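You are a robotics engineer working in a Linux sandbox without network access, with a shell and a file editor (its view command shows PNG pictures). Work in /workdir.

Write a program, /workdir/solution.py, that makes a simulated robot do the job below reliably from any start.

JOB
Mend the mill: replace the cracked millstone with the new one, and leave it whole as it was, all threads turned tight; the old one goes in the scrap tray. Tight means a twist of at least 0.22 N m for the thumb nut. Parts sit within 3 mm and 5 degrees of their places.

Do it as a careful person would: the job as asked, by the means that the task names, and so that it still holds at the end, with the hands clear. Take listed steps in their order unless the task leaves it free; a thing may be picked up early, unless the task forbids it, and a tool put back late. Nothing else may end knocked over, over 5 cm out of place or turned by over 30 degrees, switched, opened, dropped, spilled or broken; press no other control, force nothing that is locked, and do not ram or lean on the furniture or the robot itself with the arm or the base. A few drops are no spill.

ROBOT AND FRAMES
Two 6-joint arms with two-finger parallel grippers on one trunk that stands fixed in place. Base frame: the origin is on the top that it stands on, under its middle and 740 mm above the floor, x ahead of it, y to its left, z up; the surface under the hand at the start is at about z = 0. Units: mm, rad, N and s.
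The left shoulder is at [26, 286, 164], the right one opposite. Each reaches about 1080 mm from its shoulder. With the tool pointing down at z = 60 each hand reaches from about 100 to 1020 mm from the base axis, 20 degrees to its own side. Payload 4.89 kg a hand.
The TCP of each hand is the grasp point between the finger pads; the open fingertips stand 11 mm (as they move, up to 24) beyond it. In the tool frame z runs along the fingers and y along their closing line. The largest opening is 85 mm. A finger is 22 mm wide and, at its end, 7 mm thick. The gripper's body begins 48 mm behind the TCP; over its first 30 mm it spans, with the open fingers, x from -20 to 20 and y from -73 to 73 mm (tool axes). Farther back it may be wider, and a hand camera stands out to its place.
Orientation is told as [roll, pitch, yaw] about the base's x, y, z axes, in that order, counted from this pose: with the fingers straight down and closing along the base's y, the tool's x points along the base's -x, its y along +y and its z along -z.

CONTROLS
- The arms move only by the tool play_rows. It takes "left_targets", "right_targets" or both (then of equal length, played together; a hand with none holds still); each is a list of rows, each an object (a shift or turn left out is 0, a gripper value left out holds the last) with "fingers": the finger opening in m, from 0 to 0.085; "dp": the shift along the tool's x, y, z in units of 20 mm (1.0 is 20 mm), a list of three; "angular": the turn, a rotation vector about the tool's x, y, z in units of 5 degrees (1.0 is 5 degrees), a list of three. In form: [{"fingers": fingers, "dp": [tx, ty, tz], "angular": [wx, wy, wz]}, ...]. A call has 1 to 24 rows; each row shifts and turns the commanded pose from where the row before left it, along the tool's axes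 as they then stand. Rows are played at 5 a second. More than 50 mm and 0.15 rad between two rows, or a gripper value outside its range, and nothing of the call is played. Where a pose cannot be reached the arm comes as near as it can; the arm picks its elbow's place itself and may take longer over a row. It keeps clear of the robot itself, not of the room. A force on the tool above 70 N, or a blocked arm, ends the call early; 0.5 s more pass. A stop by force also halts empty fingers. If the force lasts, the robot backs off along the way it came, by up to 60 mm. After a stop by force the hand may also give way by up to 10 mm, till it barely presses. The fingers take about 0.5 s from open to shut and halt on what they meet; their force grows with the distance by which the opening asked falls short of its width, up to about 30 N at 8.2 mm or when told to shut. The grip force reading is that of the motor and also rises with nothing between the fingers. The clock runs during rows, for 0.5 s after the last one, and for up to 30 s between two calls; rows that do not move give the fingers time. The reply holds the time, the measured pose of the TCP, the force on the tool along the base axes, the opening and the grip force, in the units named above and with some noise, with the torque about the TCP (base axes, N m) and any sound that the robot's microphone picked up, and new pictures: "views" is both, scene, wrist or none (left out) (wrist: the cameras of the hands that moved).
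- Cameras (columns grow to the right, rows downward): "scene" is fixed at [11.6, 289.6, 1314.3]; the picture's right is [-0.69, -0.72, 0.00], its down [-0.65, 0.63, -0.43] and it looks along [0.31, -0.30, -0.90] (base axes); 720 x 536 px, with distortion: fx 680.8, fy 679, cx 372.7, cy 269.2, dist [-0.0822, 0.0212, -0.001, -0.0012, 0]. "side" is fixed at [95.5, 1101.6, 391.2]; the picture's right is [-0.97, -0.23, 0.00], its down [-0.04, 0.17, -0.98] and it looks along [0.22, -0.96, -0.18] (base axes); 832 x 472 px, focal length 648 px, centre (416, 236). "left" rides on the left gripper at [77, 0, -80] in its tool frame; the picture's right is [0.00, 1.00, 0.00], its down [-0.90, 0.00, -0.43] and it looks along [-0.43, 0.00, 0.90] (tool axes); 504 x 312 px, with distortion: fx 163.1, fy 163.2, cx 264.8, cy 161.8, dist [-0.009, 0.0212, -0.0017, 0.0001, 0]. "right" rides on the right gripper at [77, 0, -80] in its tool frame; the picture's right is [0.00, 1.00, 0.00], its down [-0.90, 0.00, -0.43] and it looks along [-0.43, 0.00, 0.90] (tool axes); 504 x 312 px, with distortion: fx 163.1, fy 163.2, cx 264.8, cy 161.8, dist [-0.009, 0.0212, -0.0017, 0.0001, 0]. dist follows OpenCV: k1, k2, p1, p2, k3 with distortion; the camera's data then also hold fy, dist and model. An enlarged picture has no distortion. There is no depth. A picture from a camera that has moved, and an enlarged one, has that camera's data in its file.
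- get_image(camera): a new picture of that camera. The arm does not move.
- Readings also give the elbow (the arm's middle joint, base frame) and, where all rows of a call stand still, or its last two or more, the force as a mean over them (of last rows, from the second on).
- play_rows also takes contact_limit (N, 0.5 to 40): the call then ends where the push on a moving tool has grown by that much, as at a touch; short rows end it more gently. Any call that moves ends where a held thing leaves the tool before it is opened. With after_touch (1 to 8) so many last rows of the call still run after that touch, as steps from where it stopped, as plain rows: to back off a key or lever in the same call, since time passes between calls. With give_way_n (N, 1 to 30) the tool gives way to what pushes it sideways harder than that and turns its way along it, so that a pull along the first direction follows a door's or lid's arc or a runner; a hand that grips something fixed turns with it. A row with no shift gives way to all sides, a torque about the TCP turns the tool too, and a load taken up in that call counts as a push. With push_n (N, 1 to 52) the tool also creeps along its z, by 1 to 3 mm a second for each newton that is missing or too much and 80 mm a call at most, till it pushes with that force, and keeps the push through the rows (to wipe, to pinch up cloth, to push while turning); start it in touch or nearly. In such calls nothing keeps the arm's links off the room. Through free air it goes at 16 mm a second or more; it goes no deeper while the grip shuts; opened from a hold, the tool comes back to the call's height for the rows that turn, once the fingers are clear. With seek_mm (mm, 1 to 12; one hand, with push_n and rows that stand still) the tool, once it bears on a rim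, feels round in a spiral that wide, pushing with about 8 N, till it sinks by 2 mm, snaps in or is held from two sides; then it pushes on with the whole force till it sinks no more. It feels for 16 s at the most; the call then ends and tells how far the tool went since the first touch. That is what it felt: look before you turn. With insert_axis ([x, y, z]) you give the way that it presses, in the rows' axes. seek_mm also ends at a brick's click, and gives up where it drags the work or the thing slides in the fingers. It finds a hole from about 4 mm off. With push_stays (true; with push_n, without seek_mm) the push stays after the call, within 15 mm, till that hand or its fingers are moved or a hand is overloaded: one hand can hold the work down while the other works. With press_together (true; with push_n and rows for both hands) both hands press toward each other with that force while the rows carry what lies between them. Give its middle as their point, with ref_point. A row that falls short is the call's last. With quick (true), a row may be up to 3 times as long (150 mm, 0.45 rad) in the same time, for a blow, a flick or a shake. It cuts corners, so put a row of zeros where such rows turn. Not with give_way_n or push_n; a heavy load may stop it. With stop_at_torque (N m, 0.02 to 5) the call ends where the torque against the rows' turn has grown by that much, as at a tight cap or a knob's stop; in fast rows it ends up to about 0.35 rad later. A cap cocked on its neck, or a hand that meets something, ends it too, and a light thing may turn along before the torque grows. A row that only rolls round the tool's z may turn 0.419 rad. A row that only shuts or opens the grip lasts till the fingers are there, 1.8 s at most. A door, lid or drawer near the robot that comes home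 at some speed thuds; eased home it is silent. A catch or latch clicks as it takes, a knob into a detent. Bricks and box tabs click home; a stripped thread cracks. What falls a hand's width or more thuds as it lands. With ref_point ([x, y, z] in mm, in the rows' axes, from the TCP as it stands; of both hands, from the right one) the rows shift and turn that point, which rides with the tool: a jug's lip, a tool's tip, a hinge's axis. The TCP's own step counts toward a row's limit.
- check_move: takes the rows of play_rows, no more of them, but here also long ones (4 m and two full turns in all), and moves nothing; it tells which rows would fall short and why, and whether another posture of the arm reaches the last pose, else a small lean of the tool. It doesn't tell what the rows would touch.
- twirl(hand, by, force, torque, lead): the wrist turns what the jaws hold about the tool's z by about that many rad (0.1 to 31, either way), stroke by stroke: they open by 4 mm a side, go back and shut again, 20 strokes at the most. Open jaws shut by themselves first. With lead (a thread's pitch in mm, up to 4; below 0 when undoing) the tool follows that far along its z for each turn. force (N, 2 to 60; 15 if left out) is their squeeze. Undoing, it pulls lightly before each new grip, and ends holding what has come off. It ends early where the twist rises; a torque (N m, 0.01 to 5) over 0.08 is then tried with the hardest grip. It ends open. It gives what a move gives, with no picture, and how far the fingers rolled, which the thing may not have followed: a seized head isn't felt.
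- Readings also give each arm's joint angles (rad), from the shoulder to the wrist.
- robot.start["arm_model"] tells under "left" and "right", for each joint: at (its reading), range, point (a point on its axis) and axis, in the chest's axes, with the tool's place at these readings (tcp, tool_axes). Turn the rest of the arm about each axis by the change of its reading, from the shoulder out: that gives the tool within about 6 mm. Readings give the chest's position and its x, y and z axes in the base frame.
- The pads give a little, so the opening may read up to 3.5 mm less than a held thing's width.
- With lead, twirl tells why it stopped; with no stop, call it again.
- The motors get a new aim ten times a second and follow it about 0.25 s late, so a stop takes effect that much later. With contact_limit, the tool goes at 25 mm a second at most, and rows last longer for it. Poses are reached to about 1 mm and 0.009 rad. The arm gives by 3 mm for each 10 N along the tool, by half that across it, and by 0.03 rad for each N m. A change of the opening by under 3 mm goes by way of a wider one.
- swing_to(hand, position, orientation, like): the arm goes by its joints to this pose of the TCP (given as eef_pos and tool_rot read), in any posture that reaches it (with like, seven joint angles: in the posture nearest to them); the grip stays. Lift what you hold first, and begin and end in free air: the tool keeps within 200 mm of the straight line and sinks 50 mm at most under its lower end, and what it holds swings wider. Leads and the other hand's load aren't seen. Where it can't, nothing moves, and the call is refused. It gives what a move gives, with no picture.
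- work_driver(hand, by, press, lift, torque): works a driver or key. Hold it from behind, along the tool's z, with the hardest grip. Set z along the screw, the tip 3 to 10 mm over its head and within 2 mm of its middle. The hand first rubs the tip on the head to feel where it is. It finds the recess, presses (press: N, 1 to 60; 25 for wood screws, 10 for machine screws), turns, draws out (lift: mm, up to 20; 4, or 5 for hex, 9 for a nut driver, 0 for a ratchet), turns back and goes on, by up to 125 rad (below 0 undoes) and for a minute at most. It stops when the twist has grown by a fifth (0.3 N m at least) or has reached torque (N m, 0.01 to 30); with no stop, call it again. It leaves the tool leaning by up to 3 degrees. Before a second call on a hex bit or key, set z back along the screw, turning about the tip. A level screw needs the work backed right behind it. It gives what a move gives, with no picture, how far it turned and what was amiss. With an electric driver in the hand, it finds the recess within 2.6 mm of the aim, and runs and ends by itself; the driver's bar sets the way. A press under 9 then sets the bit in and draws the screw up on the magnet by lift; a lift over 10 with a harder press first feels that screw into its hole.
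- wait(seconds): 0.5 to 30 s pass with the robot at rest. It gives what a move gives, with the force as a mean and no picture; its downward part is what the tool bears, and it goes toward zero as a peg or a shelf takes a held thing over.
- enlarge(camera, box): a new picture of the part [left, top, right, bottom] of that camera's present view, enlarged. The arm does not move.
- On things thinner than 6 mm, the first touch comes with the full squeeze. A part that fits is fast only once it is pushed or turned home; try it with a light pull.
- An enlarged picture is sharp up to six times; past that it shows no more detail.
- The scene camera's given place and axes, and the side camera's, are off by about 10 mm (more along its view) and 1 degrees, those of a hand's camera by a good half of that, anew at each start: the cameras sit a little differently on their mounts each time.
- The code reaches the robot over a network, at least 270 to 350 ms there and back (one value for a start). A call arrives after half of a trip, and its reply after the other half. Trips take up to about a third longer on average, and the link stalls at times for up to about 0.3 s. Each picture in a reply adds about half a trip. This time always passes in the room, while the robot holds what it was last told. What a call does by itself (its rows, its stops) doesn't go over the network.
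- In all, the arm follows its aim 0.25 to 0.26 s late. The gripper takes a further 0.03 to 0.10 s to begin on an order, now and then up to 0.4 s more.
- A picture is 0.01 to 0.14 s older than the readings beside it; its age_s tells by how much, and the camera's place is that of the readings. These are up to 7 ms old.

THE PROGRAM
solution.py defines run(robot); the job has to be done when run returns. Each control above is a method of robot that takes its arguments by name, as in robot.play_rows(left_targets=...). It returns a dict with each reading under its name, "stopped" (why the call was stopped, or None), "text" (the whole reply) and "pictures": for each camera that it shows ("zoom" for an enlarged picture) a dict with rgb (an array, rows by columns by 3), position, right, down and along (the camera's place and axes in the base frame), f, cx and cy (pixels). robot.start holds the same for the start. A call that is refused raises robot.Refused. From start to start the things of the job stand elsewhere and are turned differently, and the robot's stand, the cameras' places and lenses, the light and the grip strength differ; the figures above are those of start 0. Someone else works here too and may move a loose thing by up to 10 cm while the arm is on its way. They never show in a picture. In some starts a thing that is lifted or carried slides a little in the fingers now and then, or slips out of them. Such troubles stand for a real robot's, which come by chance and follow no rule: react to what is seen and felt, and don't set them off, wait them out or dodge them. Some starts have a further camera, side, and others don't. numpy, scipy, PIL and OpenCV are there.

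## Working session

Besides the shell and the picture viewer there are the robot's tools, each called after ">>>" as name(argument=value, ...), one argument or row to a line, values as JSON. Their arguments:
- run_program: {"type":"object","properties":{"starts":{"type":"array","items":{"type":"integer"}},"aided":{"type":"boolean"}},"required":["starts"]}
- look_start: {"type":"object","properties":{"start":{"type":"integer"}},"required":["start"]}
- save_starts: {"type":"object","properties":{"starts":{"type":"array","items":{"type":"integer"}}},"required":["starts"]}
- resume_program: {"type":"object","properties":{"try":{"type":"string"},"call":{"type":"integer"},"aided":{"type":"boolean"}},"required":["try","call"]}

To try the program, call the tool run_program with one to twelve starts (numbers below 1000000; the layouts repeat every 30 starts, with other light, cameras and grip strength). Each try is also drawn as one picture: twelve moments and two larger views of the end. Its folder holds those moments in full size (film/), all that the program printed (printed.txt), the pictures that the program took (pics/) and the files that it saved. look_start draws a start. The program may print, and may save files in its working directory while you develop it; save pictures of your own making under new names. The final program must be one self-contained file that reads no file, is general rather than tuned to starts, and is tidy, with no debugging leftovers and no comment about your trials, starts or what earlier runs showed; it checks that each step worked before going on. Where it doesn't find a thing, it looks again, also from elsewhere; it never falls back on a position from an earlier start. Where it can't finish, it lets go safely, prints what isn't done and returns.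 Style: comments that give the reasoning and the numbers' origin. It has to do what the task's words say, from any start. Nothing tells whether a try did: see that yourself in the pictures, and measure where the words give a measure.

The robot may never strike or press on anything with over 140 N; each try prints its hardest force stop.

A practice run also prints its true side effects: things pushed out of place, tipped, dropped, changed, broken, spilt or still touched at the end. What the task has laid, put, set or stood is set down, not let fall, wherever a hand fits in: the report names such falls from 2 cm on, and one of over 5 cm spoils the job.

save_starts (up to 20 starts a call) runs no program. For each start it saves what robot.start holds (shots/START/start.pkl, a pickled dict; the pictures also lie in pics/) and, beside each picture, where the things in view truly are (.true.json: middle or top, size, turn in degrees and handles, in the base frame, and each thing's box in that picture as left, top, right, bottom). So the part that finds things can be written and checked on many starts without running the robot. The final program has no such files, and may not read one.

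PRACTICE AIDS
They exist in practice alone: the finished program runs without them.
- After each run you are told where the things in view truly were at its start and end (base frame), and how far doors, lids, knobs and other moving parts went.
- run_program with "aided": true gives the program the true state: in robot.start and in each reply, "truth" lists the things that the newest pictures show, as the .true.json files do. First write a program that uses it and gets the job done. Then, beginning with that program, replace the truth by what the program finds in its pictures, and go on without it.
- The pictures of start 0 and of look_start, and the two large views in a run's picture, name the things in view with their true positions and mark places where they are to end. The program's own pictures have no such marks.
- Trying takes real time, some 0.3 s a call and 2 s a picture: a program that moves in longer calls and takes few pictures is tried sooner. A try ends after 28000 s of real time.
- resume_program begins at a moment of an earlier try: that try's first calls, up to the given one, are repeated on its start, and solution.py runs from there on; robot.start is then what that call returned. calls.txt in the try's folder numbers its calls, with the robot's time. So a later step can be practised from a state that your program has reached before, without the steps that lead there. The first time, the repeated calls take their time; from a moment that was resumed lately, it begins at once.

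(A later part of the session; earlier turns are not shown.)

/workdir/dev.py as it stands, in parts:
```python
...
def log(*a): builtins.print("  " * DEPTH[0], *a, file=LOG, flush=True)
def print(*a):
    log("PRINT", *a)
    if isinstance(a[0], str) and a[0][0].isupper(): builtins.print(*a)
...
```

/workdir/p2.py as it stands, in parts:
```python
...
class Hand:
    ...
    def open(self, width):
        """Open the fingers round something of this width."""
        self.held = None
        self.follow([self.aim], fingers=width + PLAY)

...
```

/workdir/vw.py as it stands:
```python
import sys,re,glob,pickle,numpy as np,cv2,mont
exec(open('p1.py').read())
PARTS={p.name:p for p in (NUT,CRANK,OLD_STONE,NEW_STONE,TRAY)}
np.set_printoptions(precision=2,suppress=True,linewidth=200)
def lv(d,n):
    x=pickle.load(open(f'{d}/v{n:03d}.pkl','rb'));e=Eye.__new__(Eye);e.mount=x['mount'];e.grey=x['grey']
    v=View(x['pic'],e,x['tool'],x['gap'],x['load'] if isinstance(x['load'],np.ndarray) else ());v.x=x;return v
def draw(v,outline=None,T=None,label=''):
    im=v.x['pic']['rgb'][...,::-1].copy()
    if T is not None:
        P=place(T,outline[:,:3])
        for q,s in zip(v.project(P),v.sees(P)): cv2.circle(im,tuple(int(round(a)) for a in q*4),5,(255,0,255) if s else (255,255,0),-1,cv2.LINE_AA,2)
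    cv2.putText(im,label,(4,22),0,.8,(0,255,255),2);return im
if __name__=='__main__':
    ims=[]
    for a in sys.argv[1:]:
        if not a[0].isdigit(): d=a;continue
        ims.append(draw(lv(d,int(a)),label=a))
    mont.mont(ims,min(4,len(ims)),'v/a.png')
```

```bash
cd /workdir && sed -n '/^ *fit_new_stone/,/^ *fit_nut/p' runs/026_start18/log.txt | cut -c1-170 | head -120
```

```text
 fit_new_stone   [t261 <282.8 -186.4 105.6|-0.2 0.0 3.9> F[-0. -0. -0.] g85.2]
   locate new  [t261 <282.8 -186.4 105.6|-0.2 0.0 3.9> F[-0. -0. -0.] g85.2]
     pinpoint v20 new <147.1 -4.9 0.0|y7 t0> 24  -> (<147.3 -3.8 0.0|y-168 t0> 1.06 0.81) 
   pick new <147.3 -3.8 0.0|y-168 t0>  [t266 <148.1 -5.7 106.0|-0.1 0.1 7.5> F[-0.  0. -0.] g85.2]
     close_in new <147.3 -3.7 63.5|-0.0 -0.0 12.4> 22 5  [t268 <149.1 -4.9 105.4|0.1 0.0 12.7> F[-1.  0. -1.] g85.2]
       feel -19.50  -> False t271 <148.7 -5.4 85.7|0.1 0.0 12.7> F[-0.  0. -1.] g37.3
       feel 22 along=[ 0. -0. -1.] -> False t277 <146.8 -3.8 62.9|-0.3 0.1 12.3> F[-0.  1. -0.] g37.3
     grip new 22  -> None t280 <146.5 -4.0 63.4|-0.3 0.1 12.1> F[-1.  0. -0.] g21.8
   slide_on <320.5 39.7 46.0|y-91 t0>  [t280 <146.5 -4.0 63.4|-0.3 0.1 12.1> F[-1.  0. -0.] g21.8]
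     ~truth v21 new millstone [323.0, 40.0, 148.0] 90.0 0 [122.0, 173.0]
     in_hand v21 new <0.0 -0.0 63.5|0.0 0.0 180.0>  -> (<-1.5 0.1 64.0|-0.1 0.1 -179.8> 0.86) 
     feel -28 step=2 -> False t292 <319.4 39.2 156.6|0.1 0.1 -0.1> F[-0. -0. -6.] g21.8
     feel -56.65 step=3 limit=6 -> True t297 <319.2 39.4 109.5|0.1 0.1 -0.1> F[ 0. -1. -6.] g21.8
   locate new  [t298 <319.3 39.5 109.7|0.2 0.1 -0.1> F[1. 1. 0.] g36.9]
     ~truth v22 new millstone [320.0, 40.0, 71.0] 90.0 0 [46.0, 96.0]
     pinpoint v22 new <320.5 39.7 46.0|y179 t0> 24  -> (<320.5 39.4 46.0|y6 t0> 1.13 0.78) 
   !! fit_new_stone Setback('the new millstone is not square on the spindle') t300 <320.5 39.4 151.4|0.1 0.1 -0.1> F[ 0.  0. -1.] g85.2
 PRINT Could not fit the new millstone: the new millstone is not square on the spindle.
 recover the new millstone is not square on the spindle  [t300 <320.5 39.4 151.4|0.1 0.1 -0.1> F[ 0.  0. -1.] g85.2]
 fit_new_stone   [t304 <321.6 39.4 195.4|0.2 0.0 -0.1> F[-0. -0. -0.] g85.2]
   locate new  [t304 <321.6 39.4 195.4|0.2 0.0 -0.1> F[-0. -0. -0.] g85.2]
     pinpoint v23 new <320.5 39.4 46.0|y6 t0> 24  -> (<320.7 39.4 46.0|y96 t0> 1.12 0.82) 
   pick new <320.7 39.4 46.0|y96 t0>  [t305 <320.8 39.4 150.9|0.0 0.2 6.5> F[-0.  0.  0.] g85.2]
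     close_in new <320.7 39.4 109.5|-0.0 0.0 6.2> 22 5  [t308 <320.7 39.5 150.7|0.0 0.2 6.4> F[-1.  0. -0.] g85.2]
       feel -19.50  -> False t311 <321.3 39.2 130.8|0.0 0.2 6.4> F[-0.  2.  0.] g37.0
       feel 22 along=[-0. -0. -1.] -> False t314 <321.7 39.7 108.4|0.0 0.2 6.4> F[-1. -0.  0.] g37.0
     grip new 22  -> None t317 <321.8 39.4 109.3|0.0 0.2 6.4> F[ 1. -0. -0.] g21.9
     feel 74.36 limit=17.40 -> False t321 <322.4 39.4 184.0|0.0 0.2 6.5> F[ 0. -1. -5.] g21.9
   slide_on <320.5 39.7 46.0|y-91 t0>  [t321 <322.4 39.4 184.0|0.0 0.2 6.5> F[ 0. -1. -5.] g21.9]
     ~truth v24 new millstone [321.0, 40.0, 147.0] 90.0 0 [122.0, 172.0]
     in_hand v24 new <0.0 0.0 63.5|0.0 0.0 -90.0>  -> (<0.7 -0.1 64.1|0.2 0.3 -89.7> 0.89) 
     feel -28 step=2 -> False t333 <320.8 40.1 157.3|-0.1 0.2 -0.4> F[-0.  0. -5.] g21.9
     feel -57.25 step=3 limit=6 -> True t338 <321.3 39.9 109.4|-0.1 0.1 -0.4> F[ 0.  0. -6.] g21.9
   locate new  [t339 <320.6 40.5 109.4|0.0 0.2 -0.4> F[ 0.  0. -0.] g36.7]
     ~truth v25 new millstone [320.0, 40.0, 71.0] 90.0 0 [46.0, 96.0]
     pinpoint v25 new <320.5 39.7 46.0|y89 t0> 24  -> (<320.4 39.9 46.0|y-85 t0> 1.13 0.79) 
 fit_crank   [t341 <321.2 39.5 150.8|0.1 0.1 0.1> F[-1. -1. -1.] g85.2]
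   locate crank  [t341 <321.2 39.5 150.8|0.1 0.1 0.1> F[-1. -1. -1.] g85.2]
     pinpoint v26 crank <185.0 170.0 0.0|y-91 t0> 24  -> (<185.9 170.2 -0.0|y-91 t0> 0.95 0.73) 
   pick crank <185.9 170.2 -0.0|y-91 t0>  [t346 <185.6 168.9 105.1|-0.1 -0.3 -89.9> F[ 0. -1.  0.] g85.2]
     close_in crank <185.9 170.2 24.0|0.0 0.0 -90.5> 40 5  [t349 <185.7 169.4 105.1|0.0 -0.2 -89.9> F[-0. -0. -0.] g85.2]
       feel -59.00  -> False t354 <185.7 169.5 46.1|0.0 -0.2 -89.9> F[-0.  0. -0.] g55.1
       feel 22 along=[ 0.  0. -1.] -> False t358 <186.3 169.0 23.7|-0.1 0.2 -90.6> F[ 0. -0.  1.] g55.1
     grip crank 40  -> None t360 <186.3 169.1 23.9|-0.1 0.2 -90.6> F[-0. -0. -0.] g39.7
   slide_on <320.5 39.7 84.0|y-91 t0>  [t360 <186.3 169.1 23.9|-0.1 0.2 -90.6> F[-0. -0. -0.] g39.7]
     ~truth v27 mill crank [321.0, 5.0, 151.0] -90.0 0 [122.0, 180.0]
     in_hand v27 crank <-0.0 0.0 24.0|0.0 0.0 0.0>  -> (<-0.7 0.3 26.0|0.4 -0.2 1.2> 0.88) 
     feel -28 step=2 -> False t375 <320.8 40.1 119.9|0.3 0.3 -89.6> F[-1. -1. -2.] g39.7
     feel -19.93 step=3 limit=6 -> True t377 <320.4 40.1 117.2|0.3 0.3 -89.6> F[-0. -0. -1.] g39.7
     rest   -> [-1.31 -1.71  4.04] t380 <320.3 40.0 116.7|0.3 0.2 -89.7> F[-2. -2.  4.] g39.7
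     feel -16.73 step=2 -> True t383 <320.2 39.8 108.0|0.3 0.3 -89.6> F[ 0. -1. -3.] g39.7
 fit_nut   [t384 <320.2 39.8 107.9|0.3 0.3 -89.6> F[ 0.  1. -1.] g55.2]
```

```bash
cd /workdir && sed -n '/^ *fit_nut/,$p' runs/026_start18/log.txt | cut -c1-190 | head -230
```

```text
 fit_nut   [t384 <320.2 39.8 107.9|0.3 0.3 -89.6> F[ 0.  1. -1.] g55.2]
   locate nut  [t384 <320.2 39.8 107.9|0.3 0.3 -89.6> F[ 0.  1. -1.] g55.2]
     ~truth v28 mill crank [321.0, 0.0, 110.0] -90.0 10 [71.0, 148.0]
     pinpoint v28 nut <335.0 195.0 0.0|y-1 t0> 24  -> (<335.1 194.9 0.0|y-1 t0> 1.00 0.84) 
   pick nut <335.1 194.9 0.0|y-1 t0>  [t389 <335.3 194.6 104.9|0.0 0.0 0.0> F[ 0. -0. -0.] g85.2]
     close_in nut <335.1 194.9 25.5|0.0 0.0 -0.5> 34 5  [t391 <335.2 194.5 105.2|0.0 0.0 0.0> F[ 1. -0.  0.] g85.2]
       feel -57.50  -> False t396 <334.9 195.2 47.0|0.0 0.0 0.0> F[-1.  0.  0.] g49.4
       feel 22 along=[-0.  0. -1.] -> False t399 <334.8 195.0 25.4|0.0 0.0 0.0> F[ 0. -1.  1.] g49.4
     grip nut 34  -> None t402 <334.7 195.1 25.6|0.0 0.0 0.0> F[-0. -1.  2.] g34.1
   slide_on <320.5 39.7 104.0|y-91 t0>  [t402 <334.7 195.1 25.6|0.0 0.0 0.0> F[-0. -1.  2.] g34.1]
     DROP nut <330.2 143.2 68.5|y-1 t0> d=104
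     !! slide_on Slip('the thumb nut slipped out of the fingers') t405 <327.2 108.4 118.3|0.3 0.0 0.0> F[-0. -0.  0.] g70.0
   !! fit_nut Slip('the thumb nut slipped out of the fingers') t405 <327.2 108.4 118.3|0.3 0.0 0.0> F[-0. -0.  0.] g70.0
 PRINT Could not screw the thumb nut tight: the thumb nut slipped out of the fingers.
 recover the thumb nut slipped out of the fingers  [t405 <327.2 108.4 118.3|0.3 0.0 0.0> F[-0. -0.  0.] g70.0]
 fit_nut   [t408 <326.9 108.8 195.1|0.2 0.0 0.0> F[-0. -1.  0.] g70.0]
   locate nut  [t408 <326.9 108.8 195.1|0.2 0.0 0.0> F[-0. -1.  0.] g70.0]
     ~truth v29 thumb nut [331.0, 203.0, 8.0] -152.0 180 [0.0, 16.0]
     lying (v31 v32 v33) nut [329.2 200.4  16. ] -> (<331.8 202.8 2.0|y-51 t4> 0.72 0.81)
     pinpoint v34 nut <331.8 202.8 0.0|y-51 t0> 24  -> (<331.0 202.7 0.0|y-51 t0> 1.00 0.90) 
   pick nut <331.0 202.7 0.0|y-51 t0>  [t437 <331.8 203.4 104.6|-0.0 0.1 -5.0> F[ 0.  0. -0.] g85.3]
     close_in nut <331.0 202.7 25.5|-0.0 0.0 -5.6> 34 5  [t439 <331.1 202.8 104.7|0.1 0.1 -4.9> F[-1.  1. -1.] g85.3]
       feel -57.50  -> False t444 <330.7 203.6 47.1|0.0 0.1 -4.9> F[-0. -1.  0.] g49.2
       feel 22 along=[-0. -0. -1.] -> False t448 <331.3 202.7 24.9|0.0 0.1 -5.4> F[-1. -1. -0.] g49.2
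     grip nut 34  -> None t450 <331.3 202.6 25.2|0.1 0.1 -5.4> F[-1. -1.  0.] g34.2
   slide_on <320.5 39.7 104.0|y-91 t0>  [t450 <331.3 202.6 25.2|0.1 0.1 -5.4> F[-1. -1.  0.] g34.2]
     ~truth v35 thumb nut [320.0, 40.0, 130.0] -146.0 180 [122.0, 138.0]
     in_hand v35 nut <-0.0 -0.0 25.5|0.0 0.0 45.0>  -> (<0.3 0.2 25.6|0.7 0.1 45.0> 0.98) 
     feel -27.94 step=2 -> True t465 <320.5 40.5 121.2|0.5 -0.3 -0.6> F[ 0.  0. -0.] g34.2
   ~truth v36 mill crank [320.0, 1.0, 111.0] -90.0 8 [74.0, 147.0]
   ~truth v36 thumb nut [321.0, 40.0, 106.0] -148.0 172 [95.0, 117.0]
   nut_height 104.00  -> 98.27 
   grip nut 34  -> None t476 <320.7 39.7 129.8|0.1 -0.4 -153.7> F[ 0. -0.  0.] g34.9
   ~truth v37 mill crank [320.0, 2.0, 111.0] -90.0 7 [76.0, 146.0]
   ~truth v37 thumb nut [320.0, 40.0, 106.0] -108.0 173 [95.0, 116.0]
   nut_height 97.16  -> 98.16 
   grip nut 34  -> None t489 <321.0 39.8 122.7|0.2 0.0 -153.6> F[-0.  0.  0.] g32.7
   ~truth v38 mill crank [320.0, 1.0, 111.0] -90.0 7 [76.0, 146.0]
   ~truth v38 thumb nut [321.0, 40.0, 106.0] -68.0 173 [95.0, 116.0]
   nut_height 97.05  -> 98.01 
   grip nut 34  -> None t501 <320.7 40.6 122.7|0.0 0.0 -153.9> F[ 0. -0.  0.] g33.6
   ~truth v39 mill crank [320.0, 1.0, 111.0] -90.0 8 [74.0, 147.0]
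   ~truth v39 thumb nut [320.0, 40.0, 106.0] -30.0 172 [95.0, 117.0]
   nut_height 96.89  -> 98.46 
   grip nut 34  -> None t512 <321.1 40.3 123.1|0.1 -0.2 -154.2> F[-0.  0.  0.] g33.9
   ~truth v40 mill crank [320.0, 1.0, 111.0] -90.0 7 [75.0, 146.0]
   ~truth v40 thumb nut [320.0, 40.0, 106.0] 10.0 173 [95.0, 116.0]
   nut_height 97.34  -> 97.85 
   grip nut 34  -> None t524 <320.8 39.9 122.9|0.2 -0.2 -154.0> F[-1.  0.  0.] g32.6
   ~truth v41 thumb nut [320.0, 40.0, 106.0] 52.0 173 [95.0, 117.0]
   nut_height 96.74  -> 97.44 
   grip nut 34  -> None t537 <321.0 40.1 121.5|0.0 0.0 -154.0> F[-0. -0.  0.] g33.9
   ~truth v42 new millstone [320.0, 40.0, 71.0] 93.0 0 [46.0, 96.0]
   ~truth v42 mill crank [321.0, 1.0, 111.0] -87.0 8 [74.0, 147.0]
   ~truth v42 thumb nut [320.0, 40.0, 106.0] 92.0 172 [96.0, 117.0]
   nut_height 96.33  -> 98.28 
   grip nut 34  -> None t549 <320.4 40.1 121.8|0.2 -0.1 -153.7> F[-0. -1.  1.] g33.7
   ~truth v43 mill crank [322.0, 2.0, 111.0] -87.0 6 [76.0, 146.0]
   ~truth v43 thumb nut [321.0, 40.0, 106.0] 135.0 174 [95.0, 116.0]
   nut_height 97.16  -> 97.29 
   grip nut 34  -> None t561 <320.8 40.0 121.7|0.2 0.0 -153.5> F[ 0. -0.  0.] g33.0
   roll -0.64 False q 2.80 Tz 0.03
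   ~truth v44 new millstone [320.0, 40.0, 71.0] 94.0 0 [46.0, 96.0]
   ~truth v44 mill crank [323.0, 1.0, 111.0] -86.0 7 [75.0, 147.0]
   ~truth v44 thumb nut [320.0, 40.0, 106.0] 175.0 173 [96.0, 117.0]
   nut_height 96.17  -> 98.01 
   grip nut 34  -> None t576 <320.4 40.2 120.8|0.1 0.0 -153.8> F[ 1. -1.  3.] g34.0
   ~truth v45 new millstone [320.0, 40.0, 71.0] 99.0 0 [46.0, 96.0]
   ~truth v45 mill crank [326.0, 2.0, 111.0] -81.0 8 [74.0, 147.0]
   ~truth v45 thumb nut [321.0, 40.0, 106.0] -145.0 172 [95.0, 117.0]
   nut_height 96.90  -> 98.14 
   grip nut 34  -> None t588 <320.4 40.0 120.3|0.0 -0.1 -153.3> F[ 0. -0.  0.] g33.1
   ~truth v46 new millstone [320.0, 40.0, 71.0] 108.0 0 [46.0, 96.0]
   ~truth v46 mill crank [332.0, 3.0, 111.0] -72.0 8 [74.0, 147.0]
   ~truth v46 thumb nut [321.0, 40.0, 106.0] -91.0 172 [95.0, 117.0]
   nut_height 97.02  -> 98.30 
   grip nut 34  -> None t606 <320.8 40.0 120.1|0.2 -0.1 -153.5> F[-0.  0.  0.] g34.0
   ~truth v47 new millstone [320.0, 40.0, 71.0] 118.0 0 [46.0, 96.0]
   ~truth v47 mill crank [339.0, 5.0, 111.0] -62.0 8 [74.0, 147.0]
   ~truth v47 thumb nut [321.0, 40.0, 106.0] -59.0 172 [96.0, 117.0]
   nut_height 97.18  -> 98.21 
   grip nut 34  -> None t619 <320.8 40.7 121.2|-0.5 0.0 -153.5> F[-0.  3.  3.] g35.1
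   ~truth v48 new millstone [320.0, 40.0, 71.0] 120.0 0 [46.0, 96.0]
   ~truth v48 mill crank [340.0, 6.0, 111.0] -59.0 7 [75.0, 146.0]
   ~truth v48 thumb nut [321.0, 40.0, 106.0] -21.0 173 [95.0, 117.0]
   nut_height 97.09  -> 97.90 
   grip nut 34  -> None t639 <320.9 40.1 119.7|-0.0 -0.1 -153.9> F[0. 0. 0.] g32.5
   ~truth v49 new millstone [320.0, 40.0, 71.0] 121.0 0 [46.0, 96.0]
   ~truth v49 thumb nut [321.0, 40.0, 106.0] 24.0 173 [96.0, 116.0]
   nut_height 96.78  -> 97.47 
   grip nut 34  -> None t652 <320.7 40.3 120.6|0.2 0.1 -153.4> F[-1.  0. -0.] g34.0
   !! fit_nut Setback('the thumb nut does not run down its thread') t655 <321.2 40.3 119.6|0.1 -0.1 -114.8> F[0. 0. 3.] g34.0
 PRINT Could not screw the thumb nut tight: the thumb nut does not run down its thread.
 recover the thumb nut does not run down its thread  [t655 <321.2 40.3 119.6|0.1 -0.1 -114.8> F[0. 0. 3.] g34.0]
   put_down_here   [t655 <321.2 40.3 119.6|0.1 -0.1 -114.8> F[0. 0. 3.] g34.0]
     feel -102.10 step=3 limit=7.10 -> True t657 <321.0 40.3 119.3|0.1 0.0 -114.9> F[-0. -0.  1.] g34.0
 fit_nut   [t663 <320.9 40.3 194.5|0.2 0.0 -114.3> F[ 0. -1.  0.] g49.2]
   locate nut  [t663 <320.9 40.3 194.5|0.2 0.0 -114.3> F[ 0. -1.  0.] g49.2]
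     ~truth v50 new millstone [321.0, 39.0, 71.0] 120.0 0 [46.0, 96.0]
     ~truth v50 mill crank [340.0, 5.0, 111.0] -60.0 8 [74.0, 147.0]
     ~truth v50 thumb nut [321.0, 40.0, 106.0] 64.0 172 [95.0, 117.0]
     lying (v52 v53 v54) nut [323.05  36.28 112.  ] -> (<319.8 40.6 99.3|y-132 t8> 0.78 0.85)
   pick nut <319.8 40.6 99.3|y-132 t8>  [t684 <325.4 37.9 231.0|0.2 0.2 89.8> F[-1. -1. -0.] g85.3]
     close_in nut <322.1 37.8 124.5|1.3 8.2 -42.3> 34 5  [t693 <326.5 36.3 204.7|1.2 8.1 -42.4> F[-0.  0.  0.] g85.3]
       feel -57.99  -> False t697 <326.1 36.2 146.0|1.2 8.2 -42.4> F[-1. -1. -0.] g49.2
       feel 22 along=[-0.09  0.11 -0.99] -> False t702 <322.9 38.4 124.8|1.1 8.1 -42.4> F[ 0. -1. -1.] g49.2
     grip nut 34  -> None t705 <322.5 38.1 124.7|1.4 8.2 -42.4> F[-0.  1. -1.] g32.7
     feel 22.99 limit=13.10 -> False t706 <322.2 37.9 147.7|1.4 8.2 -42.4> F[-0. -0. -2.] g32.7
   slide_on <320.5 39.7 104.0|y-91 t0>  [t706 <322.2 37.9 147.7|1.4 8.2 -42.4> F[-0. -0. -2.] g32.7]
     ~truth v55 mill crank [340.0, 5.0, 110.0] -60.0 8 [74.0, 147.0]
     ~truth v55 thumb nut [323.0, 41.0, 129.0] 105.0 178 [120.0, 138.0]
     in_hand v55 nut <-0.0 -0.0 25.5|0.0 0.0 90.0>  -> (<-0.2 0.2 26.9|-0.5 -0.1 90.0> 0.97) 
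     feel -27.79 step=2 -> True t719 <320.2 40.3 123.2|0.1 0.6 -0.7> F[0. 0. 1.] g32.7
   ~truth v56 mill crank [340.0, 6.0, 111.0] -60.0 8 [74.0, 147.0]
   ~truth v56 thumb nut [321.0, 40.0, 106.0] 104.0 173 [96.0, 117.0]
   nut_height 104.00  -> 98.17 
   grip nut 34  -> None t727 <319.9 39.4 129.6|-0.4 -0.3 -154.1> F[ 1. -0.  0.] g33.4
   ~truth v57 mill crank [340.0, 6.0, 111.0] -60.0 7 [75.0, 147.0]
   ~truth v57 thumb nut [321.0, 40.0, 106.0] 142.0 173 [96.0, 117.0]
   nut_height 97.05  -> 98.30 
   grip nut 34  -> None t740 <319.9 39.7 122.9|-0.2 -0.3 -153.4> F[0. 0. 0.] g34.1
   ~truth v58 new millstone [320.0, 39.0, 71.0] 120.0 0 [46.0, 96.0]
   ~truth v58 mill crank [340.0, 6.0, 111.0] -60.0 8 [74.0, 147.0]
   ~truth v58 thumb nut [321.0, 40.0, 106.0] -180.0 172 [95.0, 117.0]
   nut_height 97.18  -> 98.31 
   grip nut 34  -> None t752 <319.9 39.7 122.9|-0.3 -0.3 -153.7> F[-1. -1. -0.] g34.0
   ~truth v59 mill crank [340.0, 6.0, 111.0] -60.0 7 [75.0, 146.0]
   ~truth v59 thumb nut [321.0, 40.0, 106.0] -139.0 173 [96.0, 116.0]
   nut_height 97.19  -> 97.54 
   grip nut 34  -> None t764 <319.9 39.6 122.6|-0.5 -0.3 -153.9> F[0. 1. 0.] g33.1
   ~truth v60 new millstone [320.0, 40.0, 71.0] 121.0 0 [46.0, 96.0]
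   ~truth v60 mill crank [340.0, 6.0, 111.0] -59.0 8 [74.0, 147.0]
   ~truth v60 thumb nut [321.0, 40.0, 106.0] -93.0 172 [95.0, 117.0]
   nut_height 96.43  -> 97.76 
   grip nut 34  -> None t776 <319.9 40.0 121.9|-0.4 -0.4 -153.9> F[-0.  0.  1.] g34.0
   ~truth v61 new millstone [320.0, 40.0, 71.0] 123.0 0 [46.0, 96.0]
   ~truth v61 mill crank [341.0, 7.0, 111.0] -57.0 7 [75.0, 146.0]
   ~truth v61 thumb nut [321.0, 40.0, 106.0] -52.0 173 [96.0, 116.0]
   nut_height 96.64  -> 98.30 
   grip nut 34  -> None t789 <319.8 39.3 121.2|-0.2 -0.3 -153.3> F[ 1.  0. -1.] g32.7
   ~truth v62 new millstone [320.0, 40.0, 71.0] 124.0 0 [46.0, 96.0]
   ~truth v62 mill crank [342.0, 8.0, 111.0] -56.0 7 [75.0, 147.0]
   ~truth v62 thumb nut [321.0, 40.0, 106.0] -4.0 173 [95.0, 117.0]
   nut_height 97.18  -> 97.86 
   grip nut 34  -> None t801 <319.9 39.6 121.3|-0.2 -0.1 -154.3> F[ 1. -1.  0.] g33.8
   ~truth v63 new millstone [320.0, 40.0, 71.0] 129.0 0 [46.0, 96.0]
   ~truth v63 mill crank [345.0, 10.0, 111.0] -51.0 7 [75.0, 147.0]
   ~truth v63 thumb nut [321.0, 40.0, 106.0] 39.0 173 [96.0, 116.0]
   nut_height 96.75  -> 98.11 
   grip nut 34  -> None t818 <319.8 40.2 119.6|-0.1 -0.1 -154.1> F[1. 0. 0.] g32.9
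   ~truth v64 new millstone [320.0, 40.0, 71.0] 136.0 0 [46.0, 96.0]
   ~truth v64 mill crank [348.0, 13.0, 111.0] -43.0 7 [76.0, 146.0]
   ~truth v64 thumb nut [321.0, 40.0, 106.0] 77.0 173 [95.0, 116.0]
   nut_height 96.99  -> 97.63 
   grip nut 34  -> None t830 <319.8 39.9 120.1|-0.3 -0.4 -153.5> F[-0. -1.  1.] g34.0
   ~truth v65 new millstone [321.0, 39.0, 71.0] 154.0 0 [46.0, 96.0]
   ~truth v65 mill crank [355.0, 23.0, 111.0] -26.0 7 [75.0, 147.0]
   ~truth v65 thumb nut [321.0, 40.0, 106.0] 122.0 173 [95.0, 117.0]
   nut_height 96.52  -> 97.89 
   grip nut 34  -> None t846 <320.4 39.5 121.7|0.0 0.2 -154.0> F[0. 0. 0.] g33.7
   ~truth v66 new millstone [320.0, 39.0, 71.0] 166.0 0 [46.0, 96.0]
   ~truth v66 mill crank [357.0, 31.0, 112.0] -13.0 4 [79.0, 145.0]
   ~truth v66 thumb nut [321.0, 40.0, 105.0] 164.0 176 [95.0, 114.0]
   nut_height 96.78  -> 96.26 
   grip nut 34  -> None t858 <320.5 39.7 119.2|0.0 0.1 -153.6> F[-1. -0.  2.] g33.1
   ~truth v67 new millstone [320.0, 39.0, 71.0] 176.0 0 [46.0, 96.0]
   ~truth v67 mill crank [359.0, 37.0, 111.0] -4.0 7 [74.0, 147.0]
   ~truth v67 thumb nut [321.0, 40.0, 106.0] -149.0 173 [95.0, 117.0]
   nut_height 96  -> 97.84 
   grip nut 34  -> None t881 <320.1 39.8 122.0|0.1 0.2 -153.6> F[0. 1. 0.] g34.0
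   ~truth v68 new millstone [321.0, 39.0, 71.0] 178.0 0 [46.0, 96.0]
   ~truth v68 mill crank [358.0, 39.0, 112.0] -1.0 4 [79.0, 145.0]
   ~truth v68 thumb nut [320.0, 40.0, 105.0] -107.0 176 [95.0, 114.0]
   nut_height 96.73  -> 96.43 
   grip nut 34  -> None t893 <319.5 39.7 119.3|0.1 -0.2 -153.6> F[-1.  0.  3.] g33.2
   roll -0.68 False q -2.12 Tz 0.01
   ~truth v69 new millstone [321.0, 40.0, 71.0] -166.0 0 [46.0, 96.0]
   ~truth v69 mill crank [359.0, 49.0, 110.0] 14.0 8 [74.0, 147.0]
   ~truth v69 thumb nut [321.0, 40.0, 106.0] -57.0 172 [95.0, 118.0]
   nut_height 96  -> 98.54 
   !! grip Setback('the arm was stopped (stopped in row 1 (right hand): the held thing left the tool; the commanded pose is now the measured one)') t912 <320.5 41.9 120.3|-1.1 0.3 -155.0> F[
   !! fit_nut Setback('the arm was stopped (stopped in row 1 (right hand): the held thing left the tool; the commanded pose is now the measured one)') t912 <320.5 41.9 120.3|-1.1 0.3 -155.0>
 PRINT Could not screw the thumb nut tight: the arm was stopped (stopped in row 1 (right hand): the held thing left the tool; the commanded pose is now the measured one).
 recover the arm was stopped (stopped in row 1 (right hand): the held thing left the tool; the commanded pose is now the measured one)  [t912 <320.5 41.9 120.3|-1.1 0.3 -155.0> F[2. 1. 1.] g
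 fit_nut   [t916 <319.5 41.5 194.7|-0.6 0.3 -154.2> F[ 0.  0. -2.] g33.2]
   locate nut  [t916 <319.5 41.5 194.7|-0.6 0.3 -154.2> F[ 0.  0. -2.] g33.2]
     ~truth v70 new millstone [321.0, 39.0, 71.0] -164.0 0 [46.0, 96.0]
     ~truth v70 mill crank [358.0, 51.0, 110.0] 16.0 8 [73.0, 148.0]
     ~truth v70 thumb nut [167.0, 197.0, 8.0] -26.0 180 [0.0, 16.0]
     lying (v72 v73 v74) nut [172.46 191.73  16.  ] -> (<167.5 196.8 1.1|y-122 t3> 0.77 0.78)
     pinpoint v75 nut <167.5 196.8 0.0|y-122 t0> 24  -> (<166.7 197.0 0.0|y-122 t0> 1.00 0.95) 
   pick nut <166.7 197.0 0.0|y-122 t0>  [t948 <165.6 194.8 103.9|-0.3 0.0 14.0> F[-0.  0.  0.] g85.3]
     close_in nut <166.7 197.0 25.5|-0.0 0.0 13.4> 34 5  [t951 <164.8 195.4 103.8|-0.3 -0.1 14.0> F[-0. -0.  0.] g85.3]
       feel -57.50  -> False t955 <164.7 194.9 45.8|-0.3 -0.1 14.0> F[ 0. -0.  1.] g49.2
       feel 22 along=[-0. -0. -1.] -> False t959 <165.8 196.4 25.6|0.0 0.1 13.7> F[-0.  0. -0.] g49.2
     grip nut 34  -> None t962 <165.9 196.3 25.7|0.0 0.1 13.7> F[-0. -0.  0.] g33.3
   slide_on <320.5 39.7 104.0|y-91 t0>  [t962 <165.9 196.3 25.7|0.0 0.1 13.7> F[-0. -0.  0.] g33.3]
     ~truth v76 thumb nut [321.0, 40.0, 130.0] -40.0 179 [122.0, 138.0]
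     in_hand v76 nut <-0.0 -0.0 25.5|0.0 0.0 135.0>  -> (<-0.7 0.3 25.8|0.6 -0.5 135.0> 0.99) 
     feel -28 step=2 -> True t974 <320.0 39.6 134.0|0.2 -0.8 -0.6> F[ 0.  0. -1.] g33.3
     rest   -> [ 0.21  0.39 -1.19] t977 <320.0 39.7 132.6|0.2 -0.8 -0.6> F[ 0.  0. -2.] g33.3
     feel -12.86 step=2 -> True t981 <319.8 39.7 121.7|0.2 -0.8 -0.6> F[1. 0. 1.] g33.3
   ~truth v77 mill crank [358.0, 50.0, 111.0] 17.0 7 [75.0, 147.0]
   ~truth v77 thumb nut [321.0, 40.0, 106.0] -42.0 173 [95.0, 116.0]
   nut_height 104.00  -> 98.03 
   grip nut 34  -> None t990 <320.3 39.7 130.1|0.4 -0.2 -153.1> F[ 1. -0.  0.] g33.5
   ~truth v78 mill crank [358.0, 51.0, 111.0] 16.0 8 [74.0, 147.0]
   ~truth v78 thumb nut [321.0, 40.0, 106.0] -3.0 172 [95.0, 117.0]
   nut_height 96.92  -> 98.25 
   grip nut 34  -> None t1003 <320.8 40.1 123.3|0.1 -0.1 -153.8> F[-0.  0.  1.] g33.8
   ~truth v79 mill crank [358.0, 51.0, 111.0] 16.0 7 [75.0, 147.0]
   ~truth v79 thumb nut [321.0, 40.0, 106.0] 38.0 173 [96.0, 116.0]
   nut_height 97.14  -> 98.35 
   grip nut 34  -> None t1015 <320.3 40.1 123.4|0.3 -0.1 -154.1> F[0. 0. 0.] g33.4
   ~truth v80 thumb nut [321.0, 40.0, 106.0] 81.0 173 [95.0, 117.0]
   nut_height 97.24  -> 97.83 
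   grip nut 34  -> None t1027 <320.8 40.2 122.6|0.3 0.0 -153.8> F[ 0. -0. -0.] g33.6
   ~truth v81 new millstone [321.0, 40.0, 71.0] -163.0 0 [46.0, 96.0]
   ~truth v81 mill crank [358.0, 50.0, 111.0] 17.0 8 [74.0, 147.0]
   ~truth v81 thumb nut [321.0, 40.0, 106.0] 120.0 172 [95.0, 117.0]
   nut_height 96.72  -> 98.47 
   grip nut 34  -> None t1039 <320.6 40.2 121.8|0.1 -0.2 -153.4> F[0. 1. 0.] g34.1
   ~truth v82 new millstone [321.0, 39.0, 71.0] -162.0 0 [46.0, 96.0]
   ~truth v82 mill crank [358.0, 51.0, 111.0] 18.0 7 [75.0, 146.0]
   ~truth v82 thumb nut [321.0, 40.0, 106.0] 162.0 173 [95.0, 117.0]
   nut_height 97.35  -> 98.15 
   grip nut 34  -> None t1052 <320.3 39.8 121.9|0.2 -0.1 -153.3> F[-0.  0. -0.] g33.0
   ~truth v83 thumb nut [321.0, 40.0, 106.0] -156.0 173 [96.0, 116.0]
   nut_height 97.03  -> 98.43 
   grip nut 34  -> None t1065 <320.9 40.0 121.8|0.4 0.0 -153.3> F[-0. -1.  2.] g34.1
```

```bash
cd /workdir && sed -n '/^ *fit_nut/,$p' runs/026_start21/log.txt | cut -c1-190 | head -100
```

```text
 fit_nut   [t411 <320.9 41.5 109.0|-0.7 0.6 -90.6> F[-0.  0.  1.] g55.1]
   locate nut  [t411 <320.9 41.5 109.0|-0.7 0.6 -90.6> F[-0.  0.  1.] g55.1]
     ~truth v32 new millstone [321.0, 41.0, 71.0] 180.0 0 [46.0, 96.0]
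     ~truth v32 mill crank [319.0, 1.0, 110.0] -90.0 10 [71.0, 148.0]
     pinpoint v32 nut <320.0 200.0 0.0|y-0 t0> 24  -> (<319.6 199.9 0.0|y-0 t0> 0.92 0.85) 
   pick nut <319.6 199.9 0.0|y-0 t0>  [t416 <321.1 200.5 105.3|0.0 0.2 -0.6> F[ 0. -1. -0.] g85.3]
     close_in nut <319.6 199.9 25.5|-0.0 0.0 -0.4> 34 5  [t418 <321.2 200.3 105.7|0.1 0.1 -0.7> F[ 0. -0.  0.] g85.3]
       feel -57.50  -> False t423 <320.9 199.5 46.9|-0.0 0.1 -0.7> F[-0. -0.  0.] g49.0
       feel 22 along=[-0. -0. -1.] -> False t427 <319.3 200.4 26.1|-0.0 0.1 -0.7> F[ 0.  1. -0.] g49.0
     grip nut 34  -> None t429 <319.2 200.4 25.8|0.1 0.1 -0.3> F[ 0. -0. -0.] g32.6
   slide_on <320.6 40.1 104.0|y-90 t0>  [t429 <319.2 200.4 25.8|0.1 0.1 -0.3> F[ 0. -0. -0.] g32.6]
     DROP nut <319.4 136.2 68.5|y-0 t0> d=96
     !! slide_on Slip('the thumb nut slipped out of the fingers') t433 <321.3 104.5 128.7|0.4 0.1 -0.3> F[-0. -1.  0.] g70.7
   !! fit_nut Slip('the thumb nut slipped out of the fingers') t433 <321.3 104.5 128.7|0.4 0.1 -0.3> F[-0. -1.  0.] g70.7
 PRINT Could not screw the thumb nut tight: the thumb nut slipped out of the fingers.
 recover the thumb nut slipped out of the fingers  [t433 <321.3 104.5 128.7|0.4 0.1 -0.3> F[-0. -1.  0.] g70.7]
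 fit_nut   [t435 <320.4 103.3 193.9|0.3 0.1 -0.3> F[-0.  0. -1.] g70.7]
   locate nut  [t435 <320.4 103.3 193.9|0.3 0.1 -0.3> F[-0.  0. -1.] g70.7]
     ~truth v33 thumb nut [320.0, 195.0, 8.0] -135.0 180 [0.0, 16.0]
     lying (v35 v36 v37) nut [317.3 196.5  16. ] -> (<319.9 195.5 1.3|y176 t1> 0.88 0.70)
     pinpoint v38 nut <319.9 195.5 0.0|y176 t0> 24  -> (<320.2 195.6 0.0|y176 t0> 0.91 0.85) 
   pick nut <320.2 195.6 0.0|y176 t0>  [t462 <321.0 195.5 105.5|0.2 0.1 -4.4> F[-0.  0.  0.] g85.2]
     close_in nut <320.2 195.6 25.5|-0.0 0.0 -4.2> 34 5  [t465 <321.4 195.7 105.4|0.2 0.1 -4.4> F[ 1.  0. -0.] g85.2]
       feel -57.50  -> False t469 <321.2 195.8 47.4|0.2 0.1 -4.4> F[ 0. -1.  0.] g48.9
       feel 22 along=[-0. -0. -1.] -> False t473 <320.0 195.7 25.1|0.2 0.1 -4.4> F[-0.  0.  1.] g48.9
     grip nut 34  -> None t476 <320.0 195.8 25.3|0.2 0.1 -4.4> F[-1. -0.  1.] g33.2
   slide_on <320.6 40.1 104.0|y-90 t0>  [t476 <320.0 195.8 25.3|0.2 0.1 -4.4> F[-1. -0.  1.] g33.2]
     ~truth v39 thumb nut [322.0, 40.0, 130.0] -131.0 180 [122.0, 138.0]
     in_hand v39 nut <0.0 -0.0 25.5|0.0 0.0 180.0>  -> (<0.1 0.0 26.0|-0.2 -0.7 -180.0> 0.97) 
     feel -27.81 step=2 -> True t487 <320.8 40.5 127.0|0.3 -0.5 -0.4> F[ 1.  0. -0.] g33.2
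   ~truth v40 mill crank [320.0, 1.0, 110.0] -90.0 10 [72.0, 148.0]
   ~truth v40 thumb nut [320.0, 40.0, 107.0] -135.0 172 [96.0, 118.0]
   nut_height 104.00  -> 98.94 
   grip nut 34  -> None t496 <321.1 39.8 130.1|-0.4 0.0 -153.8> F[-1. -0.  1.] g33.9
   ~truth v41 mill crank [321.0, 2.0, 111.0] -90.0 7 [75.0, 147.0]
   ~truth v41 thumb nut [321.0, 40.0, 106.0] -99.0 173 [95.0, 116.0]
   nut_height 97.83  -> 97.51 
   grip nut 34  -> None t508 <321.6 40.5 123.0|-0.5 -0.1 -154.3> F[-0.  0.  1.] g34.0
   ~truth v42 new millstone [320.0, 40.0, 71.0] -179.0 0 [46.0, 96.0]
   ~truth v42 mill crank [320.0, 1.0, 111.0] -89.0 8 [74.0, 147.0]
   ~truth v42 thumb nut [321.0, 40.0, 106.0] -60.0 172 [95.0, 117.0]
   nut_height 96.39  -> 98.18 
   grip nut 34  -> None t519 <321.1 40.5 121.7|-0.5 -0.3 -154.0> F[-0.  0.  1.] g33.9
   ~truth v43 new millstone [320.0, 40.0, 71.0] -178.0 0 [46.0, 96.0]
   ~truth v43 mill crank [321.0, 1.0, 111.0] -87.0 7 [74.0, 147.0]
   ~truth v43 thumb nut [321.0, 40.0, 106.0] -4.0 173 [96.0, 116.0]
   nut_height 97.07  -> 97.73 
   grip nut 34  -> None t531 <321.2 40.3 121.4|-0.4 -0.2 -153.8> F[-0. -1.  1.] g33.9
   ~truth v44 new millstone [320.0, 40.0, 71.0] -176.0 0 [46.0, 96.0]
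   ~truth v44 mill crank [321.0, 1.0, 111.0] -86.0 7 [75.0, 147.0]
   ~truth v44 thumb nut [321.0, 40.0, 106.0] 38.0 173 [95.0, 117.0]
   nut_height 96.61  -> 97.73 
   grip nut 34  -> None t543 <320.9 40.0 120.3|-0.4 0.0 -153.8> F[ 0. -0.  1.] g32.8
   ~truth v45 new millstone [320.0, 40.0, 71.0] -174.0 0 [46.0, 96.0]
   ~truth v45 mill crank [324.0, 2.0, 111.0] -84.0 7 [76.0, 146.0]
   ~truth v45 thumb nut [321.0, 40.0, 106.0] 81.0 173 [96.0, 116.0]
   nut_height 96.61  -> 97.60 
   grip nut 34  -> None t554 <321.4 40.5 120.3|-0.4 -0.2 -154.3> F[ 0. -1.  0.] g34.0
   ~truth v46 new millstone [320.0, 40.0, 71.0] -172.0 0 [46.0, 96.0]
   ~truth v46 mill crank [325.0, 1.0, 111.0] -82.0 8 [74.0, 147.0]
   ~truth v46 thumb nut [321.0, 40.0, 106.0] 124.0 172 [95.0, 117.0]
   nut_height 96.49  -> 97.92 
   grip nut 34  -> None t566 <321.6 40.2 120.1|-0.3 0.0 -153.9> F[ 0. -0.  1.] g33.5
   ~truth v47 new millstone [320.0, 40.0, 71.0] -166.0 0 [46.0, 96.0]
   ~truth v47 mill crank [329.0, 2.0, 111.0] -76.0 7 [75.0, 147.0]
   ~truth v47 thumb nut [321.0, 40.0, 106.0] 175.0 173 [96.0, 117.0]
   nut_height 96.80  -> 98.05 
   grip nut 34  -> None t578 <321.6 40.0 120.6|-0.2 -0.2 -154.3> F[-0.  0.  0.] g34.0
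   ~truth v48 new millstone [320.0, 40.0, 71.0] -164.0 0 [46.0, 96.0]
   ~truth v48 mill crank [331.0, 2.0, 111.0] -73.0 7 [75.0, 147.0]
   ~truth v48 thumb nut [321.0, 40.0, 106.0] -145.0 173 [95.0, 117.0]
   nut_height 96.94  -> 97.78 
   grip nut 34  -> None t590 <321.6 40.3 120.2|-0.4 -0.3 -153.4> F[-0.  1.  1.] g32.9
   ~truth v49 new millstone [320.0, 40.0, 71.0] -154.0 0 [46.0, 96.0]
   ~truth v49 mill crank [337.0, 4.0, 111.0] -64.0 8 [74.0, 147.0]
   ~truth v49 thumb nut [321.0, 40.0, 106.0] -95.0 172 [95.0, 117.0]
   nut_height 96.66  -> 98.19 
   grip nut 34  -> None t606 <320.7 40.5 120.3|-1.0 0.1 -154.0> F[-0.  4.  2.] g35.1
   roll -5.60 True q -2.75 Tz -0.01
   roll 0.06 False q -2.81 Tz 0.01
   ~truth v50 new millstone [321.0, 39.0, 71.0] -167.0 0 [46.0, 96.0]
   ~truth v50 mill crank [329.0, 1.0, 110.0] -77.0 8 [74.0, 147.0]
   ~truth v50 thumb nut [321.0, 40.0, 106.0] -90.0 172 [96.0, 117.0]
   nut_height 97.08  -> 98.00 
   grip nut 34  -> None t616 <320.5 39.8 122.6|0.0 0.0 -153.4> F[ 1. -1.  1.] g34.2
   ~truth v51 mill crank [329.0, 2.0, 111.0] -77.0 7 [75.0, 146.0]
   ~truth v51 thumb nut [321.0, 40.0, 106.0] -50.0 173 [95.0, 116.0]
   nut_height 96.89  -> 98.14 
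   grip nut 34  -> None t627 <320.1 40.1 121.5|0.0 -0.1 -153.8> F[ 0. -0.  1.] g32.9
   ~truth v52 new millstone [320.0, 40.0, 71.0] -164.0 0 [46.0, 96.0]
   ~truth v52 mill crank [330.0, 2.0, 111.0] -74.0 7 [76.0, 146.0]
   ~truth v52 thumb nut [321.0, 40.0, 106.0] 17.0 173 [96.0, 116.0]
   nut_height 97.03  -> 97.09 
   grip nut 34  -> None t639 <320.5 39.8 121.0|0.0 0.0 -153.4> F[-0. -1.  0.] g32.5
   ~truth v53 new millstone [320.0, 40.0, 71.0] -162.0 0 [46.0, 96.0]
   ~truth v53 mill crank [332.0, 3.0, 111.0] -72.0 8 [74.0, 147.0]
   ~truth v53 thumb nut [321.0, 40.0, 106.0] 57.0 172 [95.0, 117.0]
   nut_height 96  -> 98.02 
   grip nut 34  -> None t659 <320.3 40.0 120.3|0.1 0.0 -154.0> F[-0. -0. -0.] g33.8
   !! fit_nut Setback('the thumb nut does not run down its thread') t662 <320.4 40.1 118.7|-0.1 0.0 -115.0> F[-0. -0.  1.] g33.8
```

```bash
cd /workdir && python3 vw.py runs/026_start18 28 34 31 35 runs/026_start21 32 38 36 39 && python3 -c "
import cv2; print(cv2.imread('/workdir/v/a.png').shape)"
```

```text
(626, 2016, 3)
```

View /workdir/v/a.png

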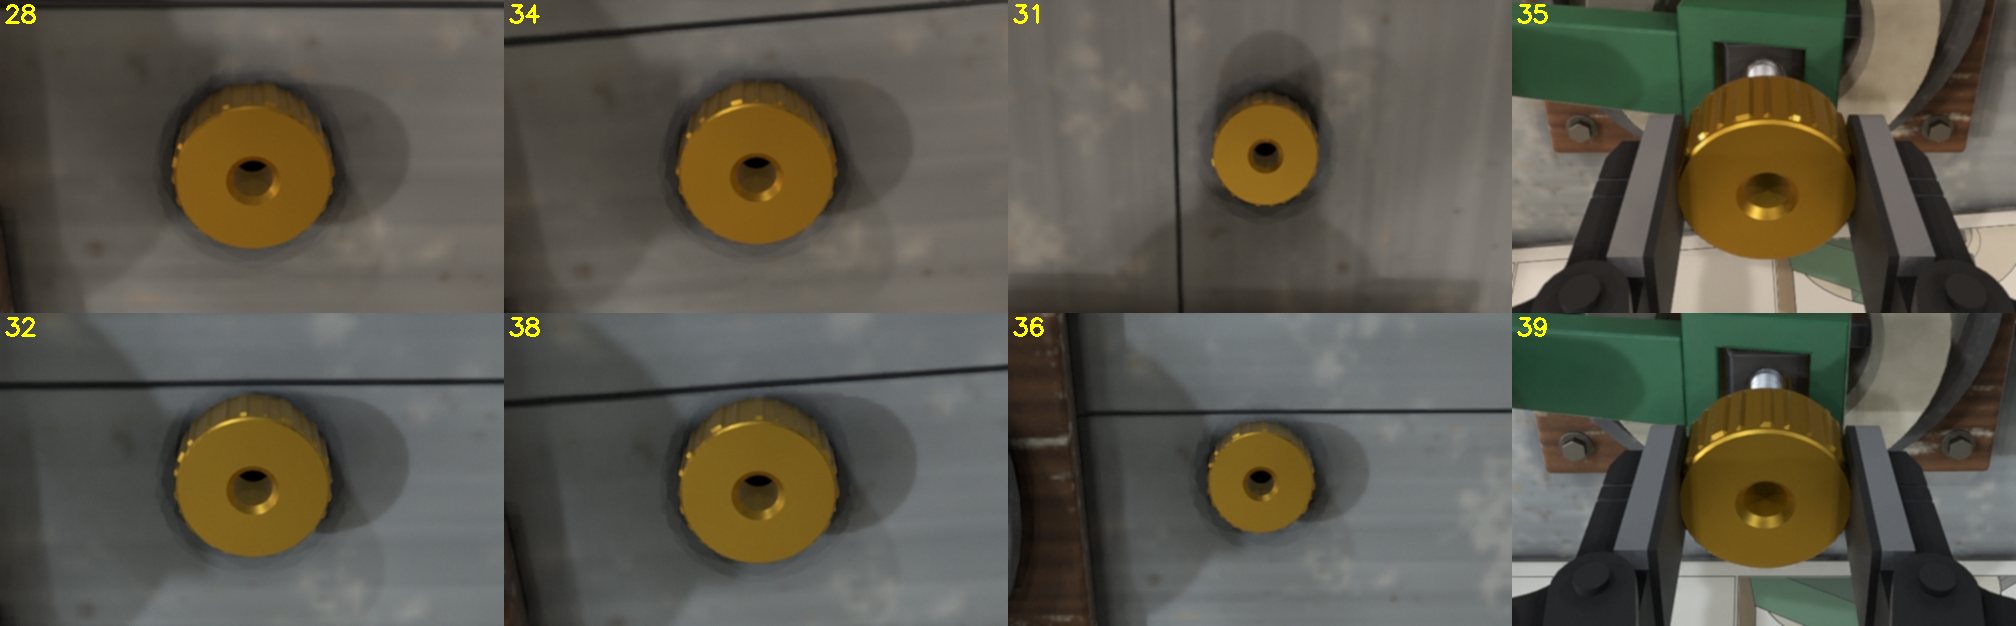

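```bash
cd /workdir && cat > st.py <<'EOF'
import re,glob,sys
tot=0
for f in sorted(glob.glob('runs/0*/log.txt')):
    L=[l.strip() for l in open(f)]
    if not any(l.startswith('fit_nut') or l.startswith('take_off_crank') for l in L): continue
    tot+=1; grips=sum(l.startswith('grip ') and 'nut' not in l for l in L); out=[]
    for i,l in enumerate(L):
        if l.startswith('PRINT') and 'slipped out' in l:
            j=i-1
            while L[j].startswith('!!'): j-=1
            if L[j].startswith('DROP'): continue
            g=next(L[k] for k in range(j,-1,-1) if L[k].startswith('grip '))
            part=re.search(r'the (\w+ ?\w*) slipped',l)[1]
            tr=next((x for x in L[i:] if x.startswith('~truth') and part.split()[0] in x),'')
            out.append('   %s | %s | grip %s | %s'%(part,re.sub(r"Slip\(.*\) ",'',L[j+1])[3:70],re.search(r't\d+ <[^|]*',g)[0],tr[7:]))
    print(f[5:-8],grips); 
    for o in out: print(o)
print(tot)
EOF
python3 st.py
```

```text
012_start0 2
013_start0 4
013_start10 3
   cracked millstone | locate Setback('the cracked millstone slipped out of the fingers')  | grip t224 <369.7 -9.3 108.9 | v12 cracked millstone [287.0, -237.0, 29.0] -120.0 0 [4.0, 54.0]
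013_start3 4
015_start10 5
   new millstone | slide_on t251 <319.1 157.8 130.9|0.0 0.0 11.2> F[ 0.  0. -0.] g0.1 | grip t248 <303.8 210.1 62.9 | v20 new millstone [305.0, 208.0, 25.0] 105.0 0 [0.0, 50.0]
   thumb nut | slide_on t359 <246.6 -11.2 105.7|0.2 0.3 -0.0> F[ 0. -1. -0.] g0.1 | grip t356 <209.5 -9.4 25.6 | v29 thumb nut [207.0, -10.0, 8.0] 172.0 0 [0.0, 16.0]
015_start16 4
015_start23 4
016_start1 6
   crank | slide_on t279 <240.2 69.4 146.1|0.0 0.1 -89.7> F[-1. -1.  0.] g0.0 | grip t275 <140.4 180.3 23.6 | v17 mill crank [196.0, 159.0, 29.0] -149.0 0 [0.0, 58.0]
   crank | slide_on t329 <228.5 176.3 141.8|-2.5 -1.4 -148.8> F[-0.  1.  2.] g | grip t326 <226.5 177.4 24.8 | v21 mill crank [196.0, 167.0, 29.0] -153.0 0 [0.0, 58.0]
016_start11 4
016_start17 4
016_start2 4
016_start20 3
   new millstone | slide_on t236 <307.9 70.8 187.3|0.5 0.0 3.0> F[ 0. -0.  0.] g0.2 | grip t233 <255.7 197.5 62.3 | v15 new millstone [303.0, 70.0, 102.0] 15.0 53 [38.0, 166.0]
016_start7 4
017_start17 3
   new millstone | slide_on t268 <370.5 -209.9 187.9|0.2 0.0 -0.2> F[-0.  0.  0.] g0.0 | grip t263 <111.2 -130.5 64.8 | v17 new millstone [371.0, -210.0, 71.0] 89.0 0 [46.0, 96.0]
017_start20 4
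018_start4 1
018_start5 1
018_start6 9
018_start8 1
021_start4 9
   crank | set_down t356 <181.1 -128.4 100.4|0.0 4.7 -15.8> F[-0.  1.  0.] g0. | grip t350 <193.3 -153.2 27.8 | v28 mill crank [167.0, -183.0, 18.0] 60.0 91 [-10.0, 45.0]
021_start5 5
021_start6 9
021_start8 5
023_start12 7
023_start4 4
023_start5 7
023_start8 7
   crank | set_down t699 <237.5 148.8 129.0|0.0 50.6 98.5> F[ 0. -0.  0.] g0.2 | grip t692 <285.1 -140.1 43.9 | v58 mill crank [328.0, -169.0, 17.0] 105.0 138 [-29.0, 64.0]
023_start9 6
024_start12 6
024_start13 4
024_start14 5
024_start4 8
   cracked millstone | feel t206 <320.1 40.1 173.7|-0.2 0.1 2.0> F[ 0.  0. -0.] g0.0 | grip t202 <319.4 40.2 109.5 | v12 cracked millstone [320.0, 40.0, 71.0] -92.0 0 [46.0, 96.0]
   cracked millstone | feel t277 <319.3 39.2 155.1|-0.0 0.2 -11.6> F[ 0. -1. -1.] g0.1 | grip t274 <319.6 39.7 110.2 | v20 cracked millstone [320.0, 40.0, 71.0] -102.0 0 [46.0, 96.0]
024_start5 8
024_start8 7
026_start15 4
026_start18 5
   thumb nut | slide_on t1224 <321.5 40.2 148.2|0.3 0.1 -0.4> F[ 0. -0.  0.] g0.3 | grip t1220 <334.4 -123.1 29.9 | v97 thumb nut [335.0, -147.0, 20.0] -58.0 27 [2.0, 38.0]
   thumb nut | set_down t1299 <341.6 195.2 95.6|0.2 20.3 3.7> F[-0.  0. -0.] g0.2 | grip t1292 <333.9 -150.8 40.1 | v105 thumb nut [319.0, -119.0, 21.0] -68.0 31 [2.0, 39.0]
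026_start19 2
026_start21 6
   cracked millstone | locate t218 <263.8 -105.2 153.4|0.1 -0.1 4.3> F[-0.  0. -1.] g0.1 | grip t211 <320.7 39.4 109.4 | v12 cracked millstone [270.0, -100.0, 47.0] -86.0 7 [16.0, 78.0]
026_start22 5
026_start24 5
40
```

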